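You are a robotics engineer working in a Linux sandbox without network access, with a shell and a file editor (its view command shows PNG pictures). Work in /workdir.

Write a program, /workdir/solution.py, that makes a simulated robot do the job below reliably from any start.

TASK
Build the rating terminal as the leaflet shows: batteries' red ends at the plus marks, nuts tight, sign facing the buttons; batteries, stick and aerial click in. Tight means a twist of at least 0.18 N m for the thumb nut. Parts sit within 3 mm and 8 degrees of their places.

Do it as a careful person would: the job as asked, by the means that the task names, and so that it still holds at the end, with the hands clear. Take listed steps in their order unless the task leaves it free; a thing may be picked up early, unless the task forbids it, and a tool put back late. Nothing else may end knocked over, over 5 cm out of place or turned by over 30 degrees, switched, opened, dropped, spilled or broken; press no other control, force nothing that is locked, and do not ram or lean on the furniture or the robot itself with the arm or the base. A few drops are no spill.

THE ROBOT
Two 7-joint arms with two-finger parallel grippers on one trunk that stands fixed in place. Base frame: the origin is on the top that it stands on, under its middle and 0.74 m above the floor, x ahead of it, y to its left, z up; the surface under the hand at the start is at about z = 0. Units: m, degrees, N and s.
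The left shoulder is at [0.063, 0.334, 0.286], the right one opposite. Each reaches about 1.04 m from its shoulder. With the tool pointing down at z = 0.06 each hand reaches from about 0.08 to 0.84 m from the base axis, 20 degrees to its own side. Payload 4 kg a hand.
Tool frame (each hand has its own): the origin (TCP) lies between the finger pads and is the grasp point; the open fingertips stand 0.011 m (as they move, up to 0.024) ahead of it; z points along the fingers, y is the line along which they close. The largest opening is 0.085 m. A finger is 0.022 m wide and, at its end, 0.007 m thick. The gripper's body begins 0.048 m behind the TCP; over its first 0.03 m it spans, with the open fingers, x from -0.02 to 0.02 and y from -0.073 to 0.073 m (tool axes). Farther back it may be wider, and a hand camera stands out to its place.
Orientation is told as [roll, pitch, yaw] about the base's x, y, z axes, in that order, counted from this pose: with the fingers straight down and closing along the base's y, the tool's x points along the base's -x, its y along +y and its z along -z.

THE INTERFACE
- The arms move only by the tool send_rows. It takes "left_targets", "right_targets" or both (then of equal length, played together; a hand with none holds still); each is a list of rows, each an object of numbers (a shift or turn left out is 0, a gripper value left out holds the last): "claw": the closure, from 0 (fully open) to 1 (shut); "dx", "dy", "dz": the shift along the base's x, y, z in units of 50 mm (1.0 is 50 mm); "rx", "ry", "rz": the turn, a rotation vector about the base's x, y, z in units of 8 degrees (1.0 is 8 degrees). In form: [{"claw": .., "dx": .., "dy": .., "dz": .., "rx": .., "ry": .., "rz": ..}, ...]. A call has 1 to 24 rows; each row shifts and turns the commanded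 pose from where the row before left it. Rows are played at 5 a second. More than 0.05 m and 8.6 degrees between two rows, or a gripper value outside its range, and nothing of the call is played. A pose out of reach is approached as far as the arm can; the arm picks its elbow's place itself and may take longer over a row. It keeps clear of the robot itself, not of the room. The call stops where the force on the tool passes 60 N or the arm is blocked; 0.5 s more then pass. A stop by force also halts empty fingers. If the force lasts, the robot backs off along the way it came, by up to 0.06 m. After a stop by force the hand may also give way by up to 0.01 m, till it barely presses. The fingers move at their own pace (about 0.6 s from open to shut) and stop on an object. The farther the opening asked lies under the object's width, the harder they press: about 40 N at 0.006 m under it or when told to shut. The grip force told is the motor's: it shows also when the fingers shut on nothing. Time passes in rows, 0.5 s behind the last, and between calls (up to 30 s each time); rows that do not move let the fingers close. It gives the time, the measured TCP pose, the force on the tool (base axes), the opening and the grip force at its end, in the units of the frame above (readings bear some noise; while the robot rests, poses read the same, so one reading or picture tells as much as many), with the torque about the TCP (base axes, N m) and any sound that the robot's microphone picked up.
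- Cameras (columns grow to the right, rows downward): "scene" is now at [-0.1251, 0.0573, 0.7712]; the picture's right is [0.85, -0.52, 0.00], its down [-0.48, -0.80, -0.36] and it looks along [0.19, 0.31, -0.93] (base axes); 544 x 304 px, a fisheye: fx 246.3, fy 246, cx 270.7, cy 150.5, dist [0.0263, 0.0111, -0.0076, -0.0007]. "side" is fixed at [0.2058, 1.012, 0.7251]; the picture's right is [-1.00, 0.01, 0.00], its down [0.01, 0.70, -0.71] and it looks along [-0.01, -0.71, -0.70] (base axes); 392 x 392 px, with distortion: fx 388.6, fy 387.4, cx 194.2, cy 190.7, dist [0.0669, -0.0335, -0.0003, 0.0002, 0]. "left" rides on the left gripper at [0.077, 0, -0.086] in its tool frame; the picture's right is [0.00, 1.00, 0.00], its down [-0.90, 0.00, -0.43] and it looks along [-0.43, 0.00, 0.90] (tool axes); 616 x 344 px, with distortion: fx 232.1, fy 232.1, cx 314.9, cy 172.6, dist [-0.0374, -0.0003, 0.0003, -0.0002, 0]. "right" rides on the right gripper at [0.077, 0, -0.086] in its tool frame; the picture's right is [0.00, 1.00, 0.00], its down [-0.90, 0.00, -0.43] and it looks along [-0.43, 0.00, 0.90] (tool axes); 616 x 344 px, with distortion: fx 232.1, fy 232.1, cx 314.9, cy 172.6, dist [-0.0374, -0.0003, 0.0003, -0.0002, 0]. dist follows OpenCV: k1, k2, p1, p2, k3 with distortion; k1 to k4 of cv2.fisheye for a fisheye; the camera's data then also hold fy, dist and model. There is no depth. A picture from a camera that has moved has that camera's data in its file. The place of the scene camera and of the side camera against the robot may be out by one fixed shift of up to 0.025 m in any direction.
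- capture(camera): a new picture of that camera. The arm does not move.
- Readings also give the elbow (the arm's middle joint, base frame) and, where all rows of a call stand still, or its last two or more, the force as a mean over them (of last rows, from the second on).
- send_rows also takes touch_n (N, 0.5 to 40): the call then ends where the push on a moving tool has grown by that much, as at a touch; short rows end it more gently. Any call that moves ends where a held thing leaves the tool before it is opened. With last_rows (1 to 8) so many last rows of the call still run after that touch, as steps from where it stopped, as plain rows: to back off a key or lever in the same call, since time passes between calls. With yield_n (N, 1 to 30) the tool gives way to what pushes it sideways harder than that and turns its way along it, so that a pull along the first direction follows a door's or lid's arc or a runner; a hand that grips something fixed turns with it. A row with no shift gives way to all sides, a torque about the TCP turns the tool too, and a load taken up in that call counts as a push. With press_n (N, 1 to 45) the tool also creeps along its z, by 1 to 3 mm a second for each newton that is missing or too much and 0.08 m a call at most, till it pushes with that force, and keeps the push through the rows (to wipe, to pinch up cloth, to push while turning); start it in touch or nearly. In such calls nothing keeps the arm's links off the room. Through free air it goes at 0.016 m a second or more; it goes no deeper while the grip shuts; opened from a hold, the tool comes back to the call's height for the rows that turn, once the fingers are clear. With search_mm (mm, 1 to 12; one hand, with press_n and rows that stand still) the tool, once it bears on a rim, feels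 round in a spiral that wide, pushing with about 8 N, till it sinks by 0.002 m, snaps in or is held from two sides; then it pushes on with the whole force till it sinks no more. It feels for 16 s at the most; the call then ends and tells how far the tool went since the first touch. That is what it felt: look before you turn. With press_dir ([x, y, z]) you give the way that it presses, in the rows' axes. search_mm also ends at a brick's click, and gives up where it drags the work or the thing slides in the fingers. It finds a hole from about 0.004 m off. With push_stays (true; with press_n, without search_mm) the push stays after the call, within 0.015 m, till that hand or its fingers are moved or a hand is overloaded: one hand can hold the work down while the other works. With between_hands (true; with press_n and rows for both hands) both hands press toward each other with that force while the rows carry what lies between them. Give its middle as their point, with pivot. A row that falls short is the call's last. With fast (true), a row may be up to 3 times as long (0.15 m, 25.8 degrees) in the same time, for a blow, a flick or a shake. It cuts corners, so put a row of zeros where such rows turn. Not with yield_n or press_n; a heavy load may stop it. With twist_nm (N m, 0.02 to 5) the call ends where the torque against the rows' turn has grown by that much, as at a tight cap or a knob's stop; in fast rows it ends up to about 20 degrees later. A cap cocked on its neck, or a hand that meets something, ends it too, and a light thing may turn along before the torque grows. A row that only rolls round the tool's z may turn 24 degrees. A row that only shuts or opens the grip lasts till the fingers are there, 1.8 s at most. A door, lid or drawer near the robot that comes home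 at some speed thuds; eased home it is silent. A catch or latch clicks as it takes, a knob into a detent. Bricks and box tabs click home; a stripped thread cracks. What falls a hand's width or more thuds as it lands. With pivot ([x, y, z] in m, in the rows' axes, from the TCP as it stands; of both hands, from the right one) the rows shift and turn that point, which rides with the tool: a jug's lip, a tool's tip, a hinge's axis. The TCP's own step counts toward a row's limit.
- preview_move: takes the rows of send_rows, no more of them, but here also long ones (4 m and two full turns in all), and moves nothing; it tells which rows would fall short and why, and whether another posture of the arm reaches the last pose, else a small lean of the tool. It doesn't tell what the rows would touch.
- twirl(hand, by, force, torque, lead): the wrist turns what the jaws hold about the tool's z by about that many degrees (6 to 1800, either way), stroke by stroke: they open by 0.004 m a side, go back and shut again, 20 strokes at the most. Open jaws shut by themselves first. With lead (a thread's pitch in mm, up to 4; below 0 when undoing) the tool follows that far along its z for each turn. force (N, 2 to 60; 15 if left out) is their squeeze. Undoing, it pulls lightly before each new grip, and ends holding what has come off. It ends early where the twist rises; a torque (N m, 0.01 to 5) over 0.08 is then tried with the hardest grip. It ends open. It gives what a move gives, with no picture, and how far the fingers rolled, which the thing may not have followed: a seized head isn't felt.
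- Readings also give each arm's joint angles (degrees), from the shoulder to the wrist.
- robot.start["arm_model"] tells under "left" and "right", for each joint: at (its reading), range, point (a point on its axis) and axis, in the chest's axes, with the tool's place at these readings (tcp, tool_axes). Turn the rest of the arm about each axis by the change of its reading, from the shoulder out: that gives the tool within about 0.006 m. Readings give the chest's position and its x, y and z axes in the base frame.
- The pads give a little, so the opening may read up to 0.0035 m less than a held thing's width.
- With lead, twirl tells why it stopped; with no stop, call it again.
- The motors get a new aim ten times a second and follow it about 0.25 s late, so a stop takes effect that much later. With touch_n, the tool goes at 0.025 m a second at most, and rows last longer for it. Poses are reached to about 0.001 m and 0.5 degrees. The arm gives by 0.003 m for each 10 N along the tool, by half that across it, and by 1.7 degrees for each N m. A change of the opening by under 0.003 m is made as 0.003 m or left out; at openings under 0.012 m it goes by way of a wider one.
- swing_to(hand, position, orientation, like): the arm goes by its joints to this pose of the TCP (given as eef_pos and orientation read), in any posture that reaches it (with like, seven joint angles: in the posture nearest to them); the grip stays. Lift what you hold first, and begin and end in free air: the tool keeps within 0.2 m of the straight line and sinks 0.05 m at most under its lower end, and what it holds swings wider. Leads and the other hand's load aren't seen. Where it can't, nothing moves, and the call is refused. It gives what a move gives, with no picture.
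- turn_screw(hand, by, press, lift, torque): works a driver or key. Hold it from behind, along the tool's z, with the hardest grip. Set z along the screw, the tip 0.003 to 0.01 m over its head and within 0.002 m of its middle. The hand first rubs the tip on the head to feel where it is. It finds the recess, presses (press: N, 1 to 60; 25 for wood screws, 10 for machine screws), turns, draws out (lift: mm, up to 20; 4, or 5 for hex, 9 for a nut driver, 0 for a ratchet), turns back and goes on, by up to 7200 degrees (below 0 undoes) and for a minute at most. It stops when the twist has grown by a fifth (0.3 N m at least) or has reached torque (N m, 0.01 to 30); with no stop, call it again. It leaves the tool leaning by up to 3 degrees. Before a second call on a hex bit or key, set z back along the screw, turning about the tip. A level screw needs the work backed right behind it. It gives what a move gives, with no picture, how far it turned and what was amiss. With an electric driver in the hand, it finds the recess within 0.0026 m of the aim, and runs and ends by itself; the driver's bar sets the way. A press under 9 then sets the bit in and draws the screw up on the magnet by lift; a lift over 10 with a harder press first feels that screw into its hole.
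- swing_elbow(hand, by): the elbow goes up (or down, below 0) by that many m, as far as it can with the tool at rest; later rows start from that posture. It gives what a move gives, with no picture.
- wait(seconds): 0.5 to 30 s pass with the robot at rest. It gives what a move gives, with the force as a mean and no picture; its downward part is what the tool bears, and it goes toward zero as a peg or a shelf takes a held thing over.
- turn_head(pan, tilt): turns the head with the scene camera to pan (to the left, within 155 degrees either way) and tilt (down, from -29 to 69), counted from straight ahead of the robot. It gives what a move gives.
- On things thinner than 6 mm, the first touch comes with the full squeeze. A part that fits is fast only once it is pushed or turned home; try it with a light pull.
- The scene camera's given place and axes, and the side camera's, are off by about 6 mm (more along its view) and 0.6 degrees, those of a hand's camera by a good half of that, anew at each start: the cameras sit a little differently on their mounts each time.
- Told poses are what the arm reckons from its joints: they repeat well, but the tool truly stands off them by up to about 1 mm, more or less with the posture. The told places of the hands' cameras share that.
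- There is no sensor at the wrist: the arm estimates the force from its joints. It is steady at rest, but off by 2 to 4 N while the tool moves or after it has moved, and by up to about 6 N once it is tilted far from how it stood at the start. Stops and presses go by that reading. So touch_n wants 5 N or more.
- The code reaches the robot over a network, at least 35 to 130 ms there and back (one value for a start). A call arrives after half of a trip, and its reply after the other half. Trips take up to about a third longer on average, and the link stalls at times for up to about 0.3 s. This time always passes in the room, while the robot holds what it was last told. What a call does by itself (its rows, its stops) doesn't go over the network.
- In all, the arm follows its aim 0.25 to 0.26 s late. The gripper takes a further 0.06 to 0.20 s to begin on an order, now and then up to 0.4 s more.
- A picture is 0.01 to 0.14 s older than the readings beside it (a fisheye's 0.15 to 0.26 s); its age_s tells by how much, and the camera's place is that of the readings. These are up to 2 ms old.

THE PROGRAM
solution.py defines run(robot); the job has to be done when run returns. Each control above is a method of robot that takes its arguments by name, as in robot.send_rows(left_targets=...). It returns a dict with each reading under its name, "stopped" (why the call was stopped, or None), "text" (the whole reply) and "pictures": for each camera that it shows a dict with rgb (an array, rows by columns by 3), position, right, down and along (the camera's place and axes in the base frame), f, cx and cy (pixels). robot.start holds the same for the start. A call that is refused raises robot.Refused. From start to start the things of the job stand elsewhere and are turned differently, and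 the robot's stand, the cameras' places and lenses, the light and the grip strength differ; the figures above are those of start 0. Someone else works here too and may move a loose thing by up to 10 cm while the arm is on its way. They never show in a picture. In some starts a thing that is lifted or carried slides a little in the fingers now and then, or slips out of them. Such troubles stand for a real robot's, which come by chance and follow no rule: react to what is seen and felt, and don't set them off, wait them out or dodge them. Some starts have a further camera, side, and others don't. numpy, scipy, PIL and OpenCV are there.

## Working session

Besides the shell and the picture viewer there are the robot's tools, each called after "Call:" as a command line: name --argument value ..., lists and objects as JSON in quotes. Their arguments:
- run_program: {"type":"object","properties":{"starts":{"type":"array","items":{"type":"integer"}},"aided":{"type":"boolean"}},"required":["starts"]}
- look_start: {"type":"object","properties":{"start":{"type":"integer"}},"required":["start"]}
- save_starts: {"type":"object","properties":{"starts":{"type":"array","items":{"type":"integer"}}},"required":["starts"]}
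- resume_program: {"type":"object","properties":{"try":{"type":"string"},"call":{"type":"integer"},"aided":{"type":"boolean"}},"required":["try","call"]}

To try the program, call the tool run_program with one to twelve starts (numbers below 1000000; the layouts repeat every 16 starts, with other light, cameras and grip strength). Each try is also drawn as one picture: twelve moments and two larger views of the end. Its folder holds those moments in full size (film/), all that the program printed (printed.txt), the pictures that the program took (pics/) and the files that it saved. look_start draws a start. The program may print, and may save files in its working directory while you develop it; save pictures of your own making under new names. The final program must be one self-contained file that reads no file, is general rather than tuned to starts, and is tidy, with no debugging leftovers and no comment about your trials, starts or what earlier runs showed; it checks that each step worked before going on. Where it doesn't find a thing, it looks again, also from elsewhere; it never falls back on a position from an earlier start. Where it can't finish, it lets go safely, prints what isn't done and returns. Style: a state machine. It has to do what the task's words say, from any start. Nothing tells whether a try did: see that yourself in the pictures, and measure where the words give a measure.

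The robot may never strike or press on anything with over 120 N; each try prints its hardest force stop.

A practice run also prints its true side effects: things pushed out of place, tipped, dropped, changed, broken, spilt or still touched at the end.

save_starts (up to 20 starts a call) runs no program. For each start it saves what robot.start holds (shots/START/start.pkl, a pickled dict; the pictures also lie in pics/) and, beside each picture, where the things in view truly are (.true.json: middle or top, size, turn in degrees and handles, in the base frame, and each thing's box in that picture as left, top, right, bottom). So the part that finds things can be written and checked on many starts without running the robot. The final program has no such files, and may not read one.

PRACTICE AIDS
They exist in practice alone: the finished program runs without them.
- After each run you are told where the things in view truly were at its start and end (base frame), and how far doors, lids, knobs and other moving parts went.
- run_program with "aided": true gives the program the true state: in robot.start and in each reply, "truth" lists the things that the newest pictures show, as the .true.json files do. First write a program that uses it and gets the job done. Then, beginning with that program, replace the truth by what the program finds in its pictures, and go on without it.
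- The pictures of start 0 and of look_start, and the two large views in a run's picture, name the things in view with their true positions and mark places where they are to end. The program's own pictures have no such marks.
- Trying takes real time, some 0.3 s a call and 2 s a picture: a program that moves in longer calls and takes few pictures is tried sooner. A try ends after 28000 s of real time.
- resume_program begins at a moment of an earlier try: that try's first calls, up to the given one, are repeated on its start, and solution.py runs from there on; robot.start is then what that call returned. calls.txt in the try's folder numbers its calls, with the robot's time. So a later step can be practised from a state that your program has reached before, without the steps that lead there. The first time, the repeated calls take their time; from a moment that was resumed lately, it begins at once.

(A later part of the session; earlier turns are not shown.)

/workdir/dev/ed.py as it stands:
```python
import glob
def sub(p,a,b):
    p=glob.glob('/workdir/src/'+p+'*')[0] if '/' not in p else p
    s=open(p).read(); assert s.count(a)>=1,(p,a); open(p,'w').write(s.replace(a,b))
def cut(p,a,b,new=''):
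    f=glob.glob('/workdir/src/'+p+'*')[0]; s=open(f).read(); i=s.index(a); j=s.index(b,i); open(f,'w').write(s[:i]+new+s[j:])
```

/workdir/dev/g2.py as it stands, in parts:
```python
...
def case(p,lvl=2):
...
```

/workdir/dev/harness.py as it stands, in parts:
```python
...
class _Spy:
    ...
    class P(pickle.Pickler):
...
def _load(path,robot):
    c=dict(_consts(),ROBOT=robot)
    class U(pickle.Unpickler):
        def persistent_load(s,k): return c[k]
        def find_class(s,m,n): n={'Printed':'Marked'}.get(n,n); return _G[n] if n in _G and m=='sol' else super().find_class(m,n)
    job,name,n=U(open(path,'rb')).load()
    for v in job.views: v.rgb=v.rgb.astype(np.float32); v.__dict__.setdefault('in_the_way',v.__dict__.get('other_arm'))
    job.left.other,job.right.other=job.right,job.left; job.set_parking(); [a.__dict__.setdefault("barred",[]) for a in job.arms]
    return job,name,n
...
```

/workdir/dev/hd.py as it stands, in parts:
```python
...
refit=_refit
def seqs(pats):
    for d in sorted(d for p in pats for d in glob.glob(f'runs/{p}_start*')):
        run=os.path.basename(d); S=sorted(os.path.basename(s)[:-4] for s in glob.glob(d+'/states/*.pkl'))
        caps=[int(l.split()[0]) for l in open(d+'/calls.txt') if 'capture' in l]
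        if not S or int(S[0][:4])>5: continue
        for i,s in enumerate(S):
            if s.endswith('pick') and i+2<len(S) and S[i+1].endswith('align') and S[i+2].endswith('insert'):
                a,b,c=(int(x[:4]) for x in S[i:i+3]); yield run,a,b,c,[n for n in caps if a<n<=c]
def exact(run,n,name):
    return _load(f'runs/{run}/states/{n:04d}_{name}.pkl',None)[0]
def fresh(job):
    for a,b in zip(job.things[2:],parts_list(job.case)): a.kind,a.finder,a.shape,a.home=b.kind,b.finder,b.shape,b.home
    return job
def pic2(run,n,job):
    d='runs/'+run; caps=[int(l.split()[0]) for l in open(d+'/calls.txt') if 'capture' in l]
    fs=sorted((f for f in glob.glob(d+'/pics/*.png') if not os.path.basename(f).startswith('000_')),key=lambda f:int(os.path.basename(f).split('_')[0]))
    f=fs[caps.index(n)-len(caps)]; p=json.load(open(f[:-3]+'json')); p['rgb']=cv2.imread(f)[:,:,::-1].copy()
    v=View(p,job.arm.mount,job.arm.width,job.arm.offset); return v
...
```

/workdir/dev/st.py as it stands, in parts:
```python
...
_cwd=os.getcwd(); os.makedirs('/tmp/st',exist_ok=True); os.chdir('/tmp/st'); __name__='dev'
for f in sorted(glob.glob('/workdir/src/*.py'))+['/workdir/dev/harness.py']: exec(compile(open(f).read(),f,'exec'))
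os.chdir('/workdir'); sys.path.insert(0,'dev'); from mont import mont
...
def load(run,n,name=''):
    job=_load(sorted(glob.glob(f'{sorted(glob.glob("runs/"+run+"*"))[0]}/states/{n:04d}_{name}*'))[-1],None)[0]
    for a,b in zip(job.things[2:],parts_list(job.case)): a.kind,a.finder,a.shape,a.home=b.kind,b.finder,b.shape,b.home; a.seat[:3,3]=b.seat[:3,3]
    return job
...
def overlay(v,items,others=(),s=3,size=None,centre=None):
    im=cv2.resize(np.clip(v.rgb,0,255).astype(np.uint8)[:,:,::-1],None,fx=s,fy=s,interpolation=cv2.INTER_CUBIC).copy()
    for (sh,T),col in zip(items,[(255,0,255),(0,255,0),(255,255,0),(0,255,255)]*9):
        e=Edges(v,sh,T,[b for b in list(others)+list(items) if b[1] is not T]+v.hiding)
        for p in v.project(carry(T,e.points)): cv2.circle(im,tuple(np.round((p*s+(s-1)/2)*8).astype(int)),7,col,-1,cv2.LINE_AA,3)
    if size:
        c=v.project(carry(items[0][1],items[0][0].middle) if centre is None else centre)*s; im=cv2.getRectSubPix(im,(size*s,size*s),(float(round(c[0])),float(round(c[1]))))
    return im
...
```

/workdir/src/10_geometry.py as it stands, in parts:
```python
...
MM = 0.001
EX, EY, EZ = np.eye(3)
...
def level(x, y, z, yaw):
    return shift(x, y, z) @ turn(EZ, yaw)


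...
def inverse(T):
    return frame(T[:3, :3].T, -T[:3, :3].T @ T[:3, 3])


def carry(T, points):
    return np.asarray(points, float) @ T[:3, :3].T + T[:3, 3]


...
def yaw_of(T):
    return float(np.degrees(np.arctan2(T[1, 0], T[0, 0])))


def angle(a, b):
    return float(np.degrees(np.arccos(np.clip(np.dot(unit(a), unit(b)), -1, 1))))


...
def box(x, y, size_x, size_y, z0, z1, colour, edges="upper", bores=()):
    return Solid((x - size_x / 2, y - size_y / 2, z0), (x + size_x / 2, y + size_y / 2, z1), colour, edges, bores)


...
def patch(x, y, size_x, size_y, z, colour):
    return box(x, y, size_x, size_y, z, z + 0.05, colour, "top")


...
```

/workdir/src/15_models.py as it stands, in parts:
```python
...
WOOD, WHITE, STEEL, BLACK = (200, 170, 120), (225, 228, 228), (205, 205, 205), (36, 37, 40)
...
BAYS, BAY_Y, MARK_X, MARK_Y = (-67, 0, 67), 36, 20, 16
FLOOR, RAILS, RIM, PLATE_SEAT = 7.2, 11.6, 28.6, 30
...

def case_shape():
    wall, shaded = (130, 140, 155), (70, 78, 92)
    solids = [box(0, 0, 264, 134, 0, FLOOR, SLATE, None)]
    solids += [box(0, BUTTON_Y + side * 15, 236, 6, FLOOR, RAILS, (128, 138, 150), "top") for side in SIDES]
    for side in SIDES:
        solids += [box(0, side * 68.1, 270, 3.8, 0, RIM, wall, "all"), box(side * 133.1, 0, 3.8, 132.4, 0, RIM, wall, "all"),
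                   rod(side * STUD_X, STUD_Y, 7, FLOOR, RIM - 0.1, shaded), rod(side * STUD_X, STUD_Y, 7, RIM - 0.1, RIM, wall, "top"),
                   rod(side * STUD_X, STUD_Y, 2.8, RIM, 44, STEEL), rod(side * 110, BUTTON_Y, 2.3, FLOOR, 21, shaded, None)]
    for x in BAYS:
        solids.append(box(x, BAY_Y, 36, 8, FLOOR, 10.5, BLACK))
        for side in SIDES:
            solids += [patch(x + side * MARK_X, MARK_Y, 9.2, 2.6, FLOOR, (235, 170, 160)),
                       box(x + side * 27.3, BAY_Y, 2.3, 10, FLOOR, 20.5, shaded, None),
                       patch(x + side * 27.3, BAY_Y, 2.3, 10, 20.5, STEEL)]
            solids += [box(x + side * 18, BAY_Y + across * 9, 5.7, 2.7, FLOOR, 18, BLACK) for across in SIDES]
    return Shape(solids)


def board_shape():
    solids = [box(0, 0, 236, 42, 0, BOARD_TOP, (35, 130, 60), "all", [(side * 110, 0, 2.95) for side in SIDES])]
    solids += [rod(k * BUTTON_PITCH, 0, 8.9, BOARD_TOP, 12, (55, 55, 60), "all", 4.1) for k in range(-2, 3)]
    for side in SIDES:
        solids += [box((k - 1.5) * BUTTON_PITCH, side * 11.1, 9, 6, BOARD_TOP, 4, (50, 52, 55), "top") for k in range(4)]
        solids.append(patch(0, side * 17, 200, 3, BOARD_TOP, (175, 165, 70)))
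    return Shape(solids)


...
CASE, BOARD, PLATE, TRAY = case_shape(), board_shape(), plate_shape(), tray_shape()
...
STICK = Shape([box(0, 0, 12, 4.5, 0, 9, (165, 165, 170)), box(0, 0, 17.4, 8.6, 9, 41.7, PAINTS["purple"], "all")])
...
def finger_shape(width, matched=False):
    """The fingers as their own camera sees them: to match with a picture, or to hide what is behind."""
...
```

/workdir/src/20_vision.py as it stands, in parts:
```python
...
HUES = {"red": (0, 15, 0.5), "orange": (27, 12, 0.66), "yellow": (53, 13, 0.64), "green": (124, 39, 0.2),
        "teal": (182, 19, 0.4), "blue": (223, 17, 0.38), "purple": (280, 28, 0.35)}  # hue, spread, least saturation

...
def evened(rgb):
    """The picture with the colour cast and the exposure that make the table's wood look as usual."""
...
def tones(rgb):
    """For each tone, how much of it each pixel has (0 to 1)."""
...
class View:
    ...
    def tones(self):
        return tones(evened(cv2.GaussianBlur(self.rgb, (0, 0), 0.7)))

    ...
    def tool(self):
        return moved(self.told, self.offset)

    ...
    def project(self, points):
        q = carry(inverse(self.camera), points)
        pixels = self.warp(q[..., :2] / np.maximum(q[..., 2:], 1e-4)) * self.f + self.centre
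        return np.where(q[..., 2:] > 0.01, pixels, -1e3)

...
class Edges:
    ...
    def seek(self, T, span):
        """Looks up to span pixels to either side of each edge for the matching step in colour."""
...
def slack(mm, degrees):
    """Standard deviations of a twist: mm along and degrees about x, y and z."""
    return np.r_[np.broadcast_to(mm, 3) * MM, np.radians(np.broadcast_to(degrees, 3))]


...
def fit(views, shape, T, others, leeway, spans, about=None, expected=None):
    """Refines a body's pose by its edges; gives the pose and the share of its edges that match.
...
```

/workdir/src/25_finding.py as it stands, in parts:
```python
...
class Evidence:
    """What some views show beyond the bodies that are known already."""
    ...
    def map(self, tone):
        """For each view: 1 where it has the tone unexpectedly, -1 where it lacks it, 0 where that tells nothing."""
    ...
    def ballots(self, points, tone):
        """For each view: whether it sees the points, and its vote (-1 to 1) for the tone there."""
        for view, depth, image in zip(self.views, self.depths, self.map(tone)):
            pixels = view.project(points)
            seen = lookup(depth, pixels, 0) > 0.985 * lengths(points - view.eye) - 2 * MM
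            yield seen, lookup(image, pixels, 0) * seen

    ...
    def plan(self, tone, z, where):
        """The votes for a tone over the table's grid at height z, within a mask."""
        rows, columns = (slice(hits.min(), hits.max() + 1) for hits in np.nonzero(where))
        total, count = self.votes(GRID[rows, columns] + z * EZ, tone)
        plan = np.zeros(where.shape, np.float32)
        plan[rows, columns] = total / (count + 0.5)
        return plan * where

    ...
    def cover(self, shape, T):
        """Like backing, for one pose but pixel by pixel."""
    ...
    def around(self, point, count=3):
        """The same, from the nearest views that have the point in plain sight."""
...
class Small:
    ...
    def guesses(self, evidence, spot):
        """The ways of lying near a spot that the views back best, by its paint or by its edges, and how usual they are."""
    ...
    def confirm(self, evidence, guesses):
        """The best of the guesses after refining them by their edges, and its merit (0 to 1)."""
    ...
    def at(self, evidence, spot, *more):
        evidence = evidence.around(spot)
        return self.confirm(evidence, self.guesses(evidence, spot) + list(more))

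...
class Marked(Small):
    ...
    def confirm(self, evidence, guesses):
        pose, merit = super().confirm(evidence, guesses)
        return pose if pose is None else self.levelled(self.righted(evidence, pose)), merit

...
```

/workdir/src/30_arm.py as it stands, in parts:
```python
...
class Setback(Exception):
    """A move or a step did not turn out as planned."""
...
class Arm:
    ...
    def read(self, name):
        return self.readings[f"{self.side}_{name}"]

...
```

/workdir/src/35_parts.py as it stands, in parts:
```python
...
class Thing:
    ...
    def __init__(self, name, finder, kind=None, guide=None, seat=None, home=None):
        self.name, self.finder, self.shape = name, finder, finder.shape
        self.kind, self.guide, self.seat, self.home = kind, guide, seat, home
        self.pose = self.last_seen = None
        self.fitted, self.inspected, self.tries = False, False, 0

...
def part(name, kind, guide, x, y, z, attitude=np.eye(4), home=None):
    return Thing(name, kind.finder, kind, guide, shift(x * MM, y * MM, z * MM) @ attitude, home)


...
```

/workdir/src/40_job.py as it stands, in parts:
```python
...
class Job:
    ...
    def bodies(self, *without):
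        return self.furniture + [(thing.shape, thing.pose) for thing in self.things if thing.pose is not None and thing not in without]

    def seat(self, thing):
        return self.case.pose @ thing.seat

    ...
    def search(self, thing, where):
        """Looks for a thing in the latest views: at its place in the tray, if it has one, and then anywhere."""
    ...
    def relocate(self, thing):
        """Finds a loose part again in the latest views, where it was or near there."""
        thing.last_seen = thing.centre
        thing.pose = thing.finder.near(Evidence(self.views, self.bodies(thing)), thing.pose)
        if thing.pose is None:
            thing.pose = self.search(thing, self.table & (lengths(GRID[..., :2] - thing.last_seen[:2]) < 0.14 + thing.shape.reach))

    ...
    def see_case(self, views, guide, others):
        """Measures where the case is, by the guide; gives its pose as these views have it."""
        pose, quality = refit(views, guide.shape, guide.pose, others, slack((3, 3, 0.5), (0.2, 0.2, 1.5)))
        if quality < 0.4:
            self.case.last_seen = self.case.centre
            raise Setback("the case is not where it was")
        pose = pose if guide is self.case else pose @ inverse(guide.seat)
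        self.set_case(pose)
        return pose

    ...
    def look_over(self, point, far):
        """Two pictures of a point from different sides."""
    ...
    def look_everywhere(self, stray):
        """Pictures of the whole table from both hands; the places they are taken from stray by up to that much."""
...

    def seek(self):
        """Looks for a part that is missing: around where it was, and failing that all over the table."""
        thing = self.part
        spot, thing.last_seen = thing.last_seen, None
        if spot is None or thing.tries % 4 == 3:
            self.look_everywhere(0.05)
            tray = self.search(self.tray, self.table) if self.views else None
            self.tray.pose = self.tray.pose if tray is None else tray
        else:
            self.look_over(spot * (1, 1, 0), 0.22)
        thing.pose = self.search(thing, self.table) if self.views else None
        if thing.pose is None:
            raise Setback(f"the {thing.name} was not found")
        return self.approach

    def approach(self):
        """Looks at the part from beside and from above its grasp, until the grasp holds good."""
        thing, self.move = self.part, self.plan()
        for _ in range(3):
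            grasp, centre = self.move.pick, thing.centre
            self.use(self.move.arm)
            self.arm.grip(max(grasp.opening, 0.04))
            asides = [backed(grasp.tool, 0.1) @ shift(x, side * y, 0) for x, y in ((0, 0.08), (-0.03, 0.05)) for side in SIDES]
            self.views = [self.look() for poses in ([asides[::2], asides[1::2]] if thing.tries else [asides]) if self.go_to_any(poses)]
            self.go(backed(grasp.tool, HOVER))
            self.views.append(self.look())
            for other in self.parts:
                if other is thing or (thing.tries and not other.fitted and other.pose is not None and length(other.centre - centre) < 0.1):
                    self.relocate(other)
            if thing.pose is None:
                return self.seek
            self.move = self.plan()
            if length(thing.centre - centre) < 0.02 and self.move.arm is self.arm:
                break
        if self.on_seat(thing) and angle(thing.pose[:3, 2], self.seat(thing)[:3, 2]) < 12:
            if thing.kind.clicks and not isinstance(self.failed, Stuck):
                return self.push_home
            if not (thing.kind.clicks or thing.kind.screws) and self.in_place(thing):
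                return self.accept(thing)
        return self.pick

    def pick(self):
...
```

```bash
cd /workdir; cat > dev/gd.py <<'E'
# replay of the guide fits in align: gd.py k nproc variant...
import sys; B=sys.argv[:]; sys.argv=sys.argv[:1]
exec(open('/workdir/dev/hd.py').read())
src=open('/workdir/src/15_models.py').read(); src=src[src.index('def case_shape'):src.index('def board_shape')]
def variant(tag):
    s=src
    if 'A' in tag: s=s.replace('0, RIM, wall, "all")','0, RIM, wall, "top")')
    if 'E' in tag: s=s.replace('132.4, 0, RIM, wall, "all")','132.4, 0, RIM, wall, "top")')
    if 'B' in tag: s=s.replace('patch(x + side * MARK_X, MARK_Y, 9.2, 2.6, FLOOR, (235, 170, 160))','patch(x + side * MARK_X, MARK_Y, 9.2, 2.6, FLOOR, WHITE if side<0 else (200,40,30)), *[patch(x + MARK_X, MARK_Y, 2.6, 9.2, FLOOR, (200,40,30))]*(side>0)')
    g=dict(globals()); exec(s,g); return g['case_shape']()
V={t:variant(t) for t in B[3:]}; out=[]
for k,(run,a,b,c,ns) in enumerate(seqs(os.environ.get('R','030 031 032 033 034 037').split())):
    if k%int(B[2])!=int(B[1]): continue
    try: job=fresh(exact(run,b,'align')); j2=fresh(exact(run,c,'insert'))
    except Exception: continue
    if job.part.guide is not job.case: continue
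    vs=[pic2(run,n,job) for n in ns if n>b]; res={}
    for tag,sh in V.items():
        T=job.case.pose; R=[]
        for v in vs:
            oth=job.bodies(job.part,job.case)+[(job.part.shape,v.tool@j2.held)]
            T2,q=refit([v],sh,T,oth,slack((3, 3, 0.5), (0.2, 0.2, 1.5)))
            R.append(np.r_[(carry(inverse(job.case.pose)@T2,job.part.seat[:3,3])-job.part.seat[:3,3])*1e3,q]); T=level(*T2[:2,3],0,yaw_of(T2))
        res[tag]=np.array(R)
    out.append((run,b,job.part.name,res))
pickle.dump(out,open(f'/tmp/gd_{B[1]}.pk','wb'))
E
cat > dev/gs.py <<'E'
import pickle,glob,numpy as np,collections
np.set_printoptions(precision=2,suppress=True,linewidth=200)
R=sorted((r for f in glob.glob('/tmp/gd_*.pk') for r in pickle.load(open(f,'rb'))),key=lambda r:r[:2])
st=collections.defaultdict(list)
for run,b,name,res in R:
    J={t:np.hypot(*np.diff(r[:,:2],axis=0).T).max() for t,r in res.items()}
    for t,r in res.items(): st[name,t].append([J[t],np.hypot(*r[0,:2]),np.hypot(*r[-1,:2]),r[:,3].mean()])
    if max(J.values())>1.3: print(run,b,name[:7],*[f'{t}:{np.round(r[:,0],1)}' for t,r in res.items()])
for k,v in sorted(st.items()): v=np.array(v); print(k,len(v),'med',np.median(v,0),'90',np.percentile(v,90,axis=0),'jumps>1:',(v[:,0]>1).sum(),'qmin',v[:,3].min().round(2))
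E
time (python3 dev/gd.py 0 2 o A E AB B & python3 dev/gd.py 1 2 o A E AB B; wait); python3 dev/gs.py
```

```text
030_start4 110 battery o:[ 0.1  1.5 -0. ] A:[ 0.1  0.4 -0.1] E:[ 0.1  1.  -0. ] AB:[ 0.1  0.4 -0.1] B:[ 0.1  1.5 -0. ]
031_start11 124 battery o:[-0.5 -1.6 -1.1] A:[0.1 0.2 1.7] E:[0.2 0.2 1.3] AB:[0.1 0.2 1.7] B:[-0.5 -1.6 -1.1]
031_start29 115 battery o:[-0.3 -1.9 -4.2] A:[-0.3 -1.8 -3.7] E:[-0.3 -1.9 -4.2] AB:[-0.3 -1.8 -3.7] B:[-0.3 -1.9 -4.1]
031_start38 108 battery o:[-0.2 -4.1 -5.4] A:[-0.2 -2.7 -5. ] E:[-0.2  0.  -0.1] AB:[-0.2 -2.7 -5. ] B:[-0.2 -4.1 -5.4]
032_start10 454 face pl o:[-0. -0. -0.] A:[-0. -0. -0.] E:[-0. -0. -0.] AB:[-0. -0. -0.] B:[-0. -0. -0.]
037_start50 185 battery o:[1.7 4.  4.4] A:[ 0.2 -0.1 -0.1] E:[ 0.2 -0.1 -0.1] AB:[ 0.1 -0.1 -0.1] B:[ 0.2 -0.1 -0.1]
037_start50 475 battery o:[-0.8 -1.7 -1.2] A:[-0.9 -1.7 -1.2] E:[-0.9 -1.7 -1.2] AB:[-0.5 -4.2 -3.9] B:[-4.1 -4.3 -3.9]
037_start53 177 battery o:[ 0.7 -1.3 -1.6] A:[-1.  -1.3 -1.4] E:[-1.  -1.4 -1.5] AB:[-1.  -1.3 -1.4] B:[ 0.7 -1.3 -1.6]
('battery', 'A') 121 med [0.27 0.38 0.44 0.87] 90 [0.54 1.11 1.26 0.91] jumps>1: 5 qmin 0.52
('battery', 'AB') 121 med [0.25 0.4  0.43 0.87] 90 [0.55 1.11 1.17 0.91] jumps>1: 5 qmin 0.52
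('battery', 'B') 121 med [0.25 0.4  0.43 0.87] 90 [0.6  1.1  1.18 0.91] jumps>1: 7 qmin 0.52
('battery', 'E') 121 med [0.27 0.38 0.43 0.87] 90 [0.53 1.12 1.2  0.91] jumps>1: 5 qmin 0.52
('battery', 'o') 121 med [0.27 0.4  0.46 0.86] 90 [0.61 1.11 1.33 0.91] jumps>1: 9 qmin 0.52
('face plate', 'A') 44 med [0.24 0.39 0.53 0.88] 90 [0.61 1.85 2.26 0.91] jumps>1: 2 qmin 0.64
('face plate', 'AB') 44 med [0.24 0.39 0.53 0.88] 90 [0.61 1.85 2.26 0.91] jumps>1: 2 qmin 0.64
('face plate', 'B') 44 med [0.23 0.45 0.53 0.88] 90 [0.61 1.85 2.26 0.91] jumps>1: 2 qmin 0.64
('face plate', 'E') 44 med [0.24 0.39 0.53 0.88] 90 [0.61 1.85 2.26 0.91] jumps>1: 2 qmin 0.64
('face plate', 'o') 44 med [0.23 0.45 0.53 0.88] 90 [0.61 1.85 2.26 0.91] jumps>1: 2 qmin 0.64
('switch board', 'A') 39 med [0.22 0.56 0.49 0.81] 90 [0.51 0.96 1.07 0.87] jumps>1: 0 qmin 0.67
('switch board', 'AB') 39 med [0.21 0.56 0.49 0.82] 90 [0.52 0.96 1.08 0.87] jumps>1: 0 qmin 0.66
('switch board', 'B') 39 med [0.21 0.56 0.49 0.79] 90 [0.52 0.96 1.07 0.85] jumps>1: 0 qmin 0.58
('switch board', 'E') 39 med [0.22 0.56 0.49 0.78] 90 [0.51 0.96 1.07 0.85] jumps>1: 0 qmin 0.58
('switch board', 'o') 39 med [0.22 0.56 0.49 0.78] 90 [0.51 0.96 1.07 0.85] jumps>1: 0 qmin 0.58
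real	3m38.592s
user	6m5.868s
sys	0m3.272s
```

```bash
cd /workdir; cat > /tmp/v8.py <<'E'
import sys; sys.argv=sys.argv[:1]
exec(open('/workdir/dev/hd.py').read())
ims=[]
for run,b,n in (('031_start29',115,118),('031_start38',108,111),('031_start11',124,130),('037_start53',177,181),('030_start4',110,113),('037_start50',185,189)):
    job=fresh(exact(run,b,'align')); v=pic2(run,n,job); oth=job.bodies(job.part,job.case)+[(job.part.shape,v.tool@job.held)]
    im=overlay(v,[(job.case.shape,job.case.pose)],oth,s=2); ims.append(im[60:500,370:900])
cv2.imwrite('/tmp/a.png',np.vstack([np.hstack(ims[i:i+3]) for i in range(0,len(ims),3)]))
E
python3 /tmp/v8.py
```

```text
(no output)
```

View /tmp/a.png

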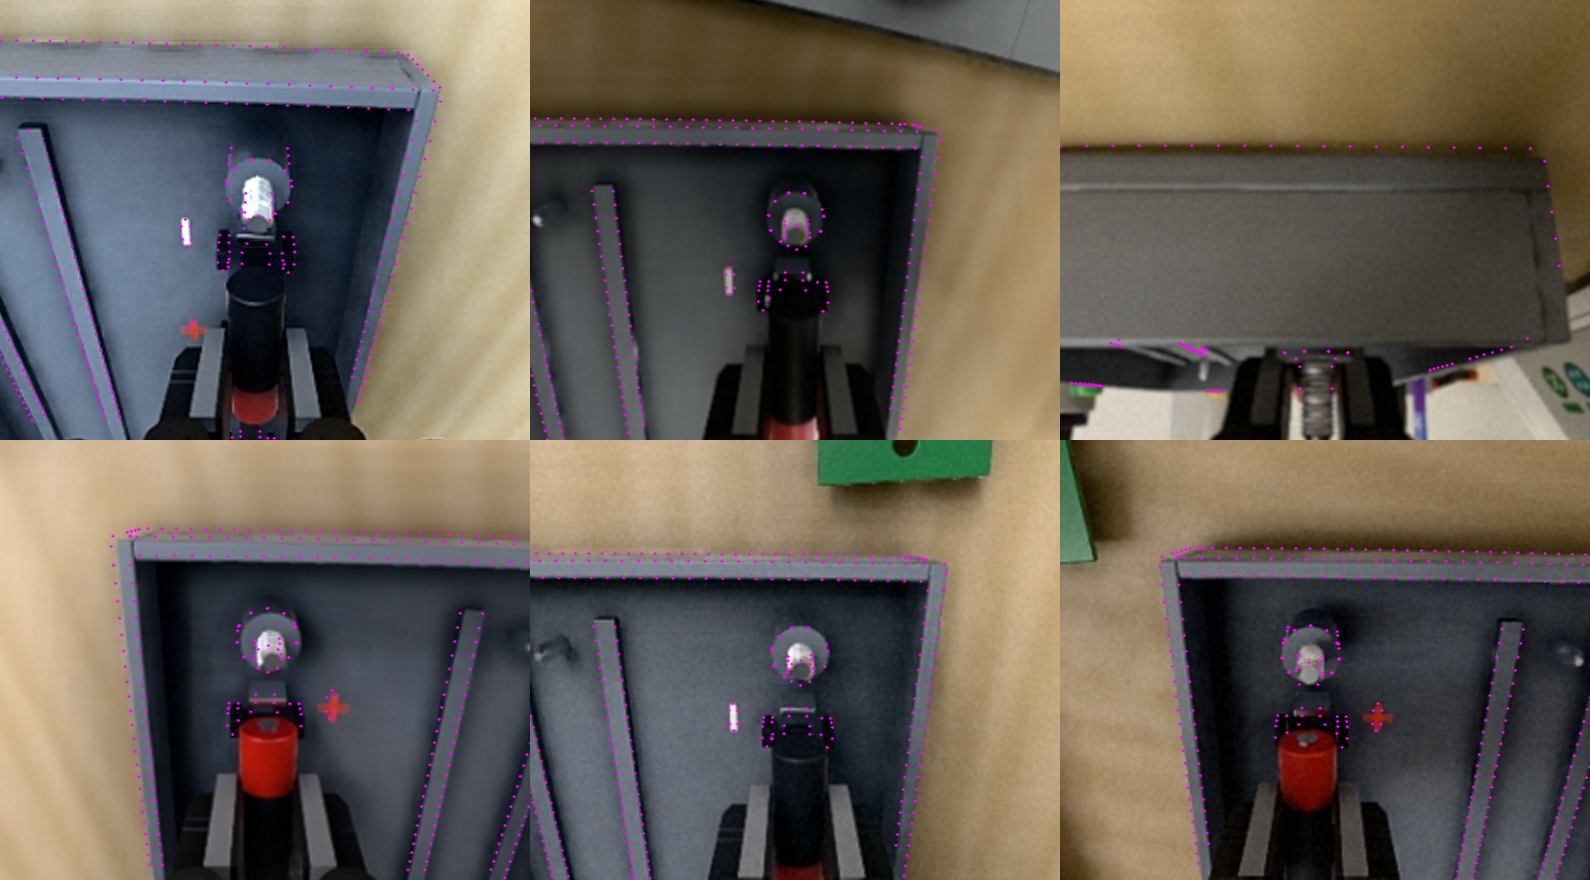

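```bash
cd /workdir; python3 - <<'E'
exec(open('/workdir/dev/ed.py').read())
sub('/workdir/dev/gd.py',"    if 'B' in tag","""    if 'I' in tag: s=s.replace('132.4, 0, RIM, wall, "all")','132.4, 0, RIM, wall, None), box(side * 131.2, 0, 0.02, 132.4, 0, RIM, wall, "top")')
    if 'B' in tag""")
sub('/workdir/dev/gd.py',"T2,q=refit([v],sh,T,oth,slack((3, 3, 0.5), (0.2, 0.2, 1.5)))","T2,q=refit([v],sh,T,oth,slack((3, 3, 0.5), (0.2, 0.2, 1.5))) if 'L' not in tag or not R else fit([v],sh,T,oth,slack((3, 3, 0.5), (0.2, 0.2, 1.5)),(3,3,2,2,1.5))")
E
time (python3 dev/gd.py 0 2 IB IBL EBL ABL & python3 dev/gd.py 1 2 IB IBL EBL ABL; wait); python3 dev/gs.py
```

```text
031_start29 115 battery IB:[-0.2 -1.3 -2.9] IBL:[-0.2 -1.2 -2.6] EBL:[-0.3 -1.5 -3.1] ABL:[-0.3 -1.4 -3. ]
032_start10 454 face pl IB:[-0. -0. -0.] IBL:[-0. -0. -0.] EBL:[-0. -0. -0.] ABL:[-0. -0. -0.]
037_start50 475 battery IB:[-4.1 -4.3 -3.9] IBL:[-4.1 -4.4 -4. ] EBL:[-0.5 -1.3 -1.2] ABL:[-0.5 -1.3 -1.2]
('battery', 'ABL') 121 med [0.26 0.4  0.42 0.87] 90 [0.5  1.11 1.16 0.91] jumps>1: 3 qmin 0.52
('battery', 'EBL') 121 med [0.25 0.4  0.42 0.87] 90 [0.53 1.11 1.16 0.91] jumps>1: 3 qmin 0.52
('battery', 'IB') 121 med [0.25 0.39 0.42 0.88] 90 [0.53 1.13 1.14 0.92] jumps>1: 5 qmin 0.52
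('battery', 'IBL') 121 med [0.25 0.39 0.42 0.88] 90 [0.52 1.13 1.14 0.92] jumps>1: 3 qmin 0.51
('face plate', 'ABL') 44 med [0.25 0.39 0.53 0.88] 90 [0.61 1.85 2.27 0.91] jumps>1: 2 qmin 0.54
('face plate', 'EBL') 44 med [0.25 0.39 0.53 0.88] 90 [0.61 1.85 2.27 0.91] jumps>1: 2 qmin 0.54
('face plate', 'IB') 44 med [0.24 0.39 0.53 0.88] 90 [0.61 1.85 2.26 0.91] jumps>1: 2 qmin 0.64
('face plate', 'IBL') 44 med [0.25 0.39 0.53 0.88] 90 [0.61 1.85 2.27 0.91] jumps>1: 2 qmin 0.54
('switch board', 'ABL') 39 med [0.2  0.56 0.49 0.82] 90 [0.49 0.96 1.08 0.87] jumps>1: 0 qmin 0.66
('switch board', 'EBL') 39 med [0.2  0.56 0.49 0.79] 90 [0.49 0.96 1.08 0.85] jumps>1: 0 qmin 0.58
('switch board', 'IB') 39 med [0.2  0.56 0.52 0.82] 90 [0.5  1.   1.1  0.86] jumps>1: 0 qmin 0.58
('switch board', 'IBL') 39 med [0.2  0.56 0.52 0.81] 90 [0.49 1.   1.09 0.85] jumps>1: 0 qmin 0.58
real	2m13.281s
user	3m45.507s
sys	0m2.844s
```

```bash
cd /workdir; sed -n '/def plan_drag/,/# ---- the states: one part/p' src/40_job.py
```

```text
    def plan_drag(self):
        """The move of the face plate that takes the case to where the present nut can be turned."""
        plate, whim = self.plate, 0.7 * self.part.tries
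        others = self.bodies(self.case, *(thing for thing in self.parts if thing.fitted))
        source = Grasps(PLATE_KIND, plate.pose, self.arms, others, whim)
        for room in (0.02, 0.012):
            for goal in itertools.islice(drags(self.case.pose, others + self.rest, lambda pose: self.spare_room(pose) > room), 20):
                move = best_move(source, Grasps(PLATE_KIND, goal @ plate.seat, self.arms, others, whim), 8)
                if move is not None:
                    return move
        raise Setback("there is no room to turn the thumb nut")

    def reach_for(self, tool, name):
        """Takes the open fingers down around a thing from above."""
        self.go(backed(tool, HOVER), [tool])
        self.arm.line(backed(tool, 0.035))
        if self.arm.feel(tool, 5 * MM, 9) and apart(self.arm.pose, tool)[0] > 2 * MM:
            raise Setback(f"the fingers met something on the way to the {name}")

    # ---- the states: getting to know the table

    def rise(self):
        for arm in self.arms:
            x, _, z = arm.pose[:3, 3]
            arm.line(moved(arm.aim, (min(0, 0.42 - x), 0, 0.34 - z)), 0.045)
        return self.survey

    def survey(self):
        """Finds the table's ends, the large things and the leaflet."""
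        self.look_everywhere(0.05 * bool(self.case.tries))
        self.see_table()
        self.find_large(self.tray, self.case, self.board, self.plate)
        if self.leaflet is None:
            self.leaflet = find_leaflet(Evidence(self.views, self.bodies()), self.table)
        if self.case.pose is None:
            raise Setback("the case was not found")
        return self.calibrate

    def calibrate(self):
        """Finds how each camera sits on its hand, from views of the case all round."""
        for arm in self.arms:
            self.use(arm)
            views = []
            for bearing, opening in ((-120, 0.085), (-40, 0.03), (40, 0.06), (120, 0.015)):
                arm.grip(opening)
                views += self.view_from(self.case.pose[:3, 3], 0.14, bearing)
            if len(views) < 2:
                raise Setback("the case could not be viewed")
            arm.mount, pose, quality = calibrate(views, CASE, self.case.pose, self.furniture)
            if quality < 0.6:
                raise Setback(f"the {arm.side} camera's place was not found")
            if arm is self.left:
                self.set_case(pose)
            arm.offset = arm.offset + self.case.pose[:3, 3] - pose[:3, 3]
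            for view in self.views + views:
                if view.side == arm.side:
                    view.mount, view.offset = arm.mount, arm.offset
        self.read_marks(views)
        return self.find_parts

    def read_marks(self, views):
        """Turns each battery's seat so that its red end lies at the bay's plus mark."""
        spots = np.array([(x, y, 0) for x in range(-3, 4) for y in range(-3, 4)]) * MM
        for battery in self.parts[:len(BAYS)]:
            redness = 0
            for side, view in itertools.product(SIDES, views):
                pixels = view.project(carry(self.case.pose, spots + (battery.seat[0, 3] + side * MARK_X * MM, MARK_Y * MM, FLOOR * MM)))
                colours = view.sample(pixels[None])[0]
                redness += side * np.clip(colours[:, 0] - colours[:, 1], 0, None) @ view.inside(pixels, 1)
            battery.seat = frame(turn(EY, np.copysign(90, redness))[:3, :3], battery.seat[:3, 3])

    def find_parts(self):
        """Finds everything else in the survey's views, now that the cameras' places are known."""
        self.find_large(self.tray, self.board, self.plate)
        for thing in (self.tray, self.board, self.plate):
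            if thing.pose is None and self.case.tries < 3:
                raise Setback(f"the {thing.name} was not found")
        if self.board.pose is not None and self.plate.pose is not None:
            self.rest = [(PLATE_REST, self.board.pose @ turn(EZ, 180 * ((inverse(self.board.pose) @ self.plate.pose)[1, 3] < 0)))]
        for thing in sorted(self.parts, key=lambda thing: (thing.home is None, "button" not in thing.name)):
            if thing.pose is None:
                thing.pose = self.search(thing, self.table)
            if thing.pose is None and thing.home is not None and self.tray.pose is not None:
                thing.last_seen = carry(self.tray.pose @ thing.home, thing.shape.middle)
        return self.choose

    # ---- the states: one part after the other
```

```bash
cd /workdir; sed -n '/^def patch/,/^$/p' src/10_geometry.py; sed -n 66,68p src/15_models.py; cat > /tmp/e3.py <<'E'
exec(open('/workdir/dev/ed.py').read())
sub('15','''def case_shape():
''','''def case_shape(close=False):
    """The case. From close by only the inner edges of its end walls are matched: shadow and sheen blur the outer ones."""
''')
sub('15','''        solids += [box(0, side * 68.1, 270, 3.8, 0, RIM, wall, "all"), box(side * 133.1, 0, 3.8, 132.4, 0, RIM, wall, "all"),
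''','''        solids += [patch(side * 131.21, 0, 0.02, 132.4, RIM, wall)] * close
        solids += [box(0, side * 68.1, 270, 3.8, 0, RIM, wall, "all"),
                   box(side * 133.1, 0, 3.8, 132.4, 0, RIM, wall, None if close else "all"),
''')
sub('40','''        pose, quality = refit(views, guide.shape, guide.pose, others,''','''        shape = CLOSE_CASE if guide is self.case else guide.shape
        pose, quality = refit(views, shape, guide.pose, others,''')
E
python3 /tmp/e3.py; grep -n "case_shape()" src/15_models.py
```

```text
def patch(x, y, size_x, size_y, z, colour):
    return box(x, y, size_x, size_y, z, z + 0.05, colour, "top")


CASE, BOARD, PLATE, TRAY = case_shape(), board_shape(), plate_shape(), tray_shape()
BATTERY = Shape([rod(0, 0, 7, -24.5, 9, BLACK, "all"), rod(0, 0, 7, 9, 24.5, PAINTS["red"], "all")])
70:CASE, BOARD, PLATE, TRAY = case_shape(), board_shape(), plate_shape(), tray_shape()
```

```bash
cd /workdir; python3 - <<'E'
exec(open('/workdir/dev/ed.py').read())
sub('15','CASE, BOARD, PLATE, TRAY = case_shape(), board_shape()','CASE, CLOSE_CASE, BOARD, PLATE, TRAY = case_shape(), case_shape(close=True), board_shape()')
sub('/workdir/dev/gd.py',"    s=src\n","    s=src\n    if tag=='C': return CLOSE_CASE\n")
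E
time (python3 dev/gd.py 0 2 C & python3 dev/gd.py 1 2 C; wait); python3 dev/gs.py; cat > /tmp/v6.py <<'E'
import sys; sys.argv=sys.argv[:1]
exec(open('/workdir/dev/hd.py').read())
run='037_start54'
for n,nm in ((715,'recover'),(752,'recover'),(792,'recover'),(831,'recover')):
    job=fresh(exact(run,n,nm)); t=job.part; t.pose=None; t0=time.time(); P=job.search(t,job.table)
    print(n,len(job.views),None if P is None else (carry(P,t.shape.middle)*1e3,P[:3,2]),round(time.time()-t0))
    ev=Evidence(job.views,job.bodies(t)); 
    print([round(float(ev.plan('purple',z,job.table).max()),2) for z in (0.007, 0.02, 0.033, 0.046)])
    T,m=t.finder.at(ev,np.array([.3,.268,.02])); print(m,T if T is None else (T[:3,3],T[:3,2]))
E
python3 /tmp/v6.py
```

```text
031_start29 115 battery C:[-0.3 -1.4 -3.1]
032_start10 454 face pl C:[-0. -0. -0.]
037_start50 475 battery C:[-4.1 -4.3 -3.9]
('battery', 'C') 121 med [0.26 0.38 0.43 0.88] 90 [0.52 1.14 1.13 0.92] jumps>1: 5 qmin 0.52
('face plate', 'C') 44 med [0.24 0.39 0.53 0.88] 90 [0.61 1.85 2.26 0.91] jumps>1: 2 qmin 0.64
('switch board', 'C') 39 med [0.2  0.57 0.51 0.81] 90 [0.49 0.98 1.08 0.86] jumps>1: 0 qmin 0.58
715 2 None 0
[0.0, 0.0, 0.0, 0.0]
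0 None
752 8 None 1
[0.0, 0.0, 0.0, 0.0]
0 None
792 8 None 1
[0.0, 0.0, 0.0, 0.0]
0 None
831 8 None 1
[0.0, 0.0, 0.0, 0.0]
0 None
real	0m56.195s
user	1m29.497s
sys	0m2.431s
```

```bash
cd /workdir; cat > /tmp/v6.py <<'E'
import sys; sys.argv=sys.argv[:1]
exec(open('/workdir/dev/hd.py').read())
run='037_start54'
job=fresh(exact(run,715,'recover')); t=job.part; print(t.name)
ev=Evidence(job.views,job.bodies(t)); p=np.array([[[.3,.268,z] for z in (.007,.02,.03)]])
ims=[]
for v,(seen,vote),m,d in zip(job.views,ev.ballots(p,'purple'),ev.map('purple'),ev.depths):
    print(v.side,v.project(p),seen,vote,v.tones['purple'].max(),m.max(),v.eye)
    ims.append(np.vstack([v.rgb[:,:,::-1].astype(np.uint8),np.dstack([np.clip(d*500,0,255).astype(np.uint8)]*3)]))
cv2.imwrite('/tmp/a.png',np.hstack(ims))
E
python3 /tmp/v6.py
```

```text
memory stick
right [[[283.36 122.78]
  [282.1  125.29]
  [281.06 127.37]]] [[ True  True  True]] [[-1.    0.26 -1.  ]] 0.7546828 0.50936556 [0.37 0.24 0.3 ]
right [[[336.05 106.86]
  [337.03 108.79]
  [337.84 110.39]]] [[ True  True  True]] [[ 0.43 -0.93 -0.56]] 1.0 1.0 [0.27 0.31 0.3 ]
```

View /tmp/a.png

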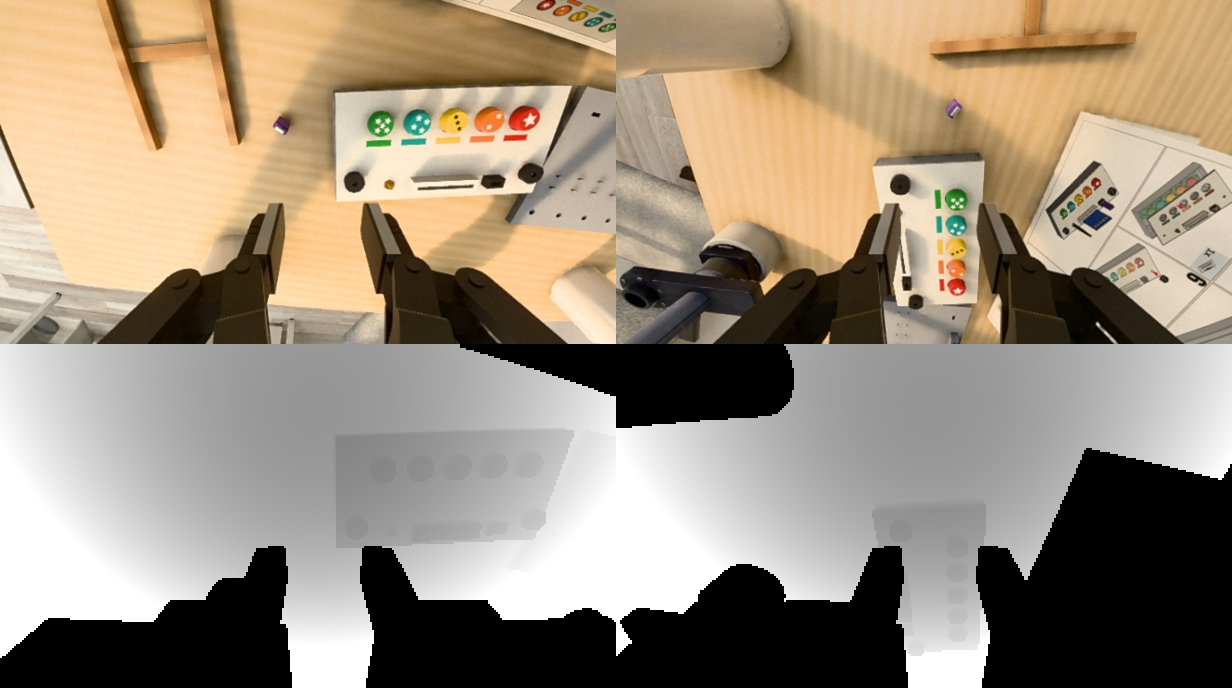

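```bash
cd /workdir; cat > /tmp/e4.py <<'E'
exec(open('/workdir/dev/ed.py').read())
sub('20','"purple": (280, 28, 0.35)','"purple": (291, 40, 0.35)')
sub('35','self.fitted, self.inspected, self.tries = False, False, 0','self.fitted, self.inspected, self.tries, self.searches = False, False, 0, 0')
cut('40','    def seek(self):','    def approach(self):','''    def seek(self):
        """Looks for a part that is missing: by turns around where it was, and all over the table."""
        thing = self.part
        thing.searches += 1
        if thing.last_seen is None or thing.searches % 2 == 0 or thing.tries % 5 == 4:
            self.look_everywhere(0.05)
            tray = self.search(self.tray, self.table) if self.views else None
            self.tray.pose = self.tray.pose if tray is None else tray
        elif thing.searches == 1:
            self.look_over(thing.last_seen * (1, 1, 0), 0.22)
        else:
            self.look_over((thing.last_seen + np.random.uniform(-0.06, 0.06, 3)) * (1, 1, 0), 0.14)
        thing.pose = self.search(thing, self.table) if self.views else None
        if thing.pose is None:
            raise Setback(f"the {thing.name} was not found")
        thing.searches = 0
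        return self.approach

''')
sub('40','''            if thing.pose is None:
                return self.seek
            self.move = self.plan()''','''            if thing.pose is None:
                raise Setback(f"the {thing.name} is no longer where it was")
            self.move = self.plan()''')
sub('/workdir/dev/harness.py',"[a.__dict__.setdefault(\"barred\",[]) for a in job.arms]","[a.__dict__.setdefault(\"barred\",[]) for a in job.arms]; [t.__dict__.setdefault('searches',0) for t in job.things]")
E
python3 /tmp/e4.py; cat > /tmp/v6.py <<'E'
import sys; sys.argv=sys.argv[:1]
exec(open('/workdir/dev/hd.py').read())
run='037_start54'
job=fresh(exact(run,695,'choose')); t=job.part; job.views=[pic2(run,n,job) for n in (703,706,709)]
for v in job.views: v.width=.04; v.fingers=finger_shape(.04)
job.relocate(t); print(t.centre*1e3,t.pose[:3,2]); t.tries=1; t0=time.time()
for k in range(4):
    m=job.plan(); print('  move',m.arm.side,round(m.cost,1),m.goal[:3,3]*1e3,m.goal[:3,2],round(angle(m.pick.tool[:3,2],-EZ)),round(time.time()-t0))
    if np.allclose(m.goal,job.seat(t)): break
    t.pose=m.goal@m.place.spin
for n,nm in ((715,'recover'),(752,'recover'),(792,'recover'),(831,'recover'),(873,'recover'),(919,'recover')):
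    job=fresh(exact(run,n,nm)); t=job.part; t.pose=None; t0=time.time(); P=job.search(t,job.table)
    print(n,len(job.views),None if P is None else (carry(P,t.shape.middle)*1e3,P[:3,2]),round(time.time()-t0))
    ev=Evidence(job.views,job.bodies(t)); 
    print([round(float(ev.plan('purple',z,job.table).max()),2) for z in (0.007, 0.02, 0.033, 0.046)])
    T,m=t.finder.at(ev,np.array([.3,.268,.02])); print(m,T if T is None else (T[:3,3],T[:3,2]))
E
python3 /tmp/v6.py
```

```text
Traceback (most recent call last):
  File "/tmp/v6.py", line 6, in <module>
    job.relocate(t); print(t.centre*1e3,t.pose[:3,2]); t.tries=1; t0=time.time()
                           ^^^^^^^^
  File "/workdir/src/35_parts.py", line 109, in centre
    return carry(self.pose, self.shape.middle)
  File "/workdir/src/10_geometry.py", line 61, in carry
    return np.asarray(points, float) @ T[:3, :3].T + T[:3, 3]
                                       ~^^^^^^^^
TypeError: 'NoneType' object is not subscriptable
```

```bash
cd /workdir; cat > /tmp/v10.py <<'E'
import sys; sys.argv=sys.argv[:1]
exec(open('/workdir/dev/hd.py').read())
run='037_start54'
job=fresh(exact(run,695,'choose')); t=job.part; job.views=[pic2(run,n,job) for n in (703,706,709)]
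for v in job.views: v.width=.04; v.fingers=finger_shape(.04)
ev=Evidence(job.views,job.bodies(t)); spot=np.array([.3,.268,.016]); e2=ev.around(spot); print(len(e2.views))
G=t.finder.guesses(e2,spot); print([(np.round(T[:3,2],1),round(T[2,3]*1e3),u) for T,u in G])
T,m=t.finder.confirm(e2,G); print(m,T)
if T is not None: print(ev.cover(STICK,T))
ims=[np.vstack([overlay(v,[(STICK,T)] if T is not None else [],job.bodies(t),s=4,size=70,centre=spot),cv2.resize(np.dstack([cv2.getRectSubPix((m*127+127).astype(np.uint8),(70,70),tuple(map(float,v.project(spot))))]*3),(280,280))]) for v,m in zip(job.views,ev.map('purple'))]
cv2.imwrite('/tmp/a.png',np.hstack(ims))
E
python3 /tmp/v10.py
```

```text
3
[(array([ 0., -0., -1.]), 42, np.float64(0.9)), (array([ 0., -0., -1.]), 42, np.float64(0.9)), (array([ 0.,  0., -1.]), 42, np.float64(0.9)), (array([ 0., -0., -1.]), 42, np.float64(0.9)), (array([ 0., -0., -1.]), 42, np.float64(0.9)), (array([ 0.,  0., -1.]), 42, np.float64(0.9))]
0.3958905600323591 [[ 0.5   0.86 -0.    0.3 ]
 [ 0.86 -0.5  -0.    0.27]
 [-0.   -0.   -1.    0.04]
 [ 0.    0.    0.    1.  ]]
(np.float64(0.003768480529344787), np.float32(5.223114))
```

View /tmp/a.png

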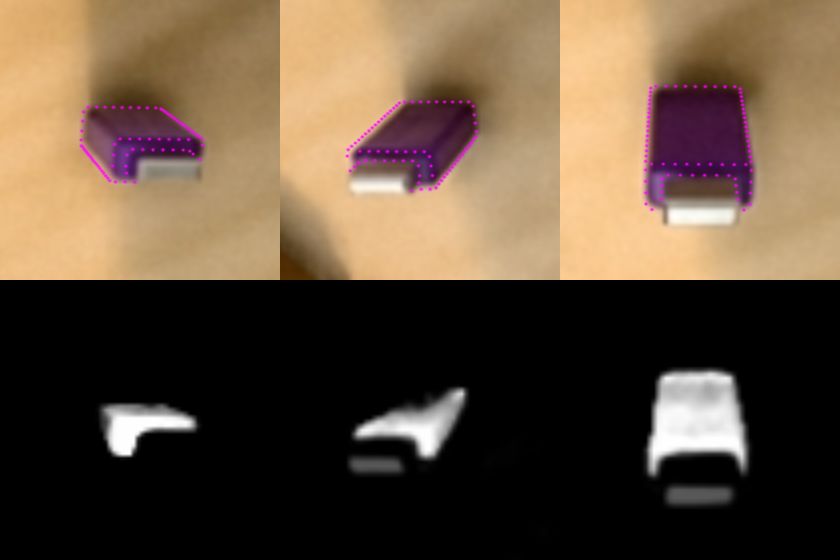

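```bash
cd /workdir; cat >> /tmp/v10.py <<'E'
for v in job.views:
    e=evened(cv2.GaussianBlur(v.rgb,(0,0),.7)); hsv=cv2.cvtColor(e,cv2.COLOR_RGB2HSV)
    for q in [(0,4.3,20),(0,4.3,35),(0,-4.3,20),(0,-4.3,35),(8.7,0,25),(-8.7,0,25)]:
        P=carry(T,np.array(q)*MM); n=T[:3,:3]@(np.array(q)*(1,1,0))
        if n@(v.eye-P)>0:
            p=v.project(P).round().astype(int); print(q,hsv[p[1],p[0]],e[p[1],p[0]].round(),v.rgb[p[1],p[0]])
E
python3 /tmp/v10.py | tail -14
```

```text
[(array([ 0., -0., -1.]), 42, np.float64(0.9)), (array([ 0., -0., -1.]), 42, np.float64(0.9)), (array([ 0.,  0., -1.]), 42, np.float64(0.9)), (array([ 0., -0., -1.]), 42, np.float64(0.9)), (array([ 0., -0., -1.]), 42, np.float64(0.9)), (array([ 0.,  0., -1.]), 42, np.float64(0.9))]
0.3958905600323591 [[ 0.5   0.86 -0.    0.3 ]
 [ 0.86 -0.5  -0.    0.27]
 [-0.   -0.   -1.    0.04]
 [ 0.    0.    0.    1.  ]]
(np.float64(0.003768480529344787), np.float32(5.223114))
(0, 4.3, 20) [329.37   0.42  75.26] [75. 44. 60.] [87. 49. 65.]
(0, 4.3, 35) [359.58   0.43  64.34] [64. 37. 37.] [75. 41. 42.]
(8.7, 0, 25) [341.69   0.31 114.31] [114.  78.  89.] [133.  88. 101.]
(0, 4.3, 20) [330.1    0.45  76.21] [76. 42. 59.] [86. 46. 64.]
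(0, 4.3, 35) [341.15   0.5   61.76] [62. 31. 41.] [70. 33. 45.]
(-8.7, 0, 25) [323.79   0.49  67.85] [68. 35. 55.] [78. 39. 61.]
(0, 4.3, 20) [304.71   0.68  57.09] [57. 18. 54.] [68. 21. 62.]
(0, 4.3, 35) [320.06   0.74  44.57] [45. 12. 34.] [53. 13. 38.]
```

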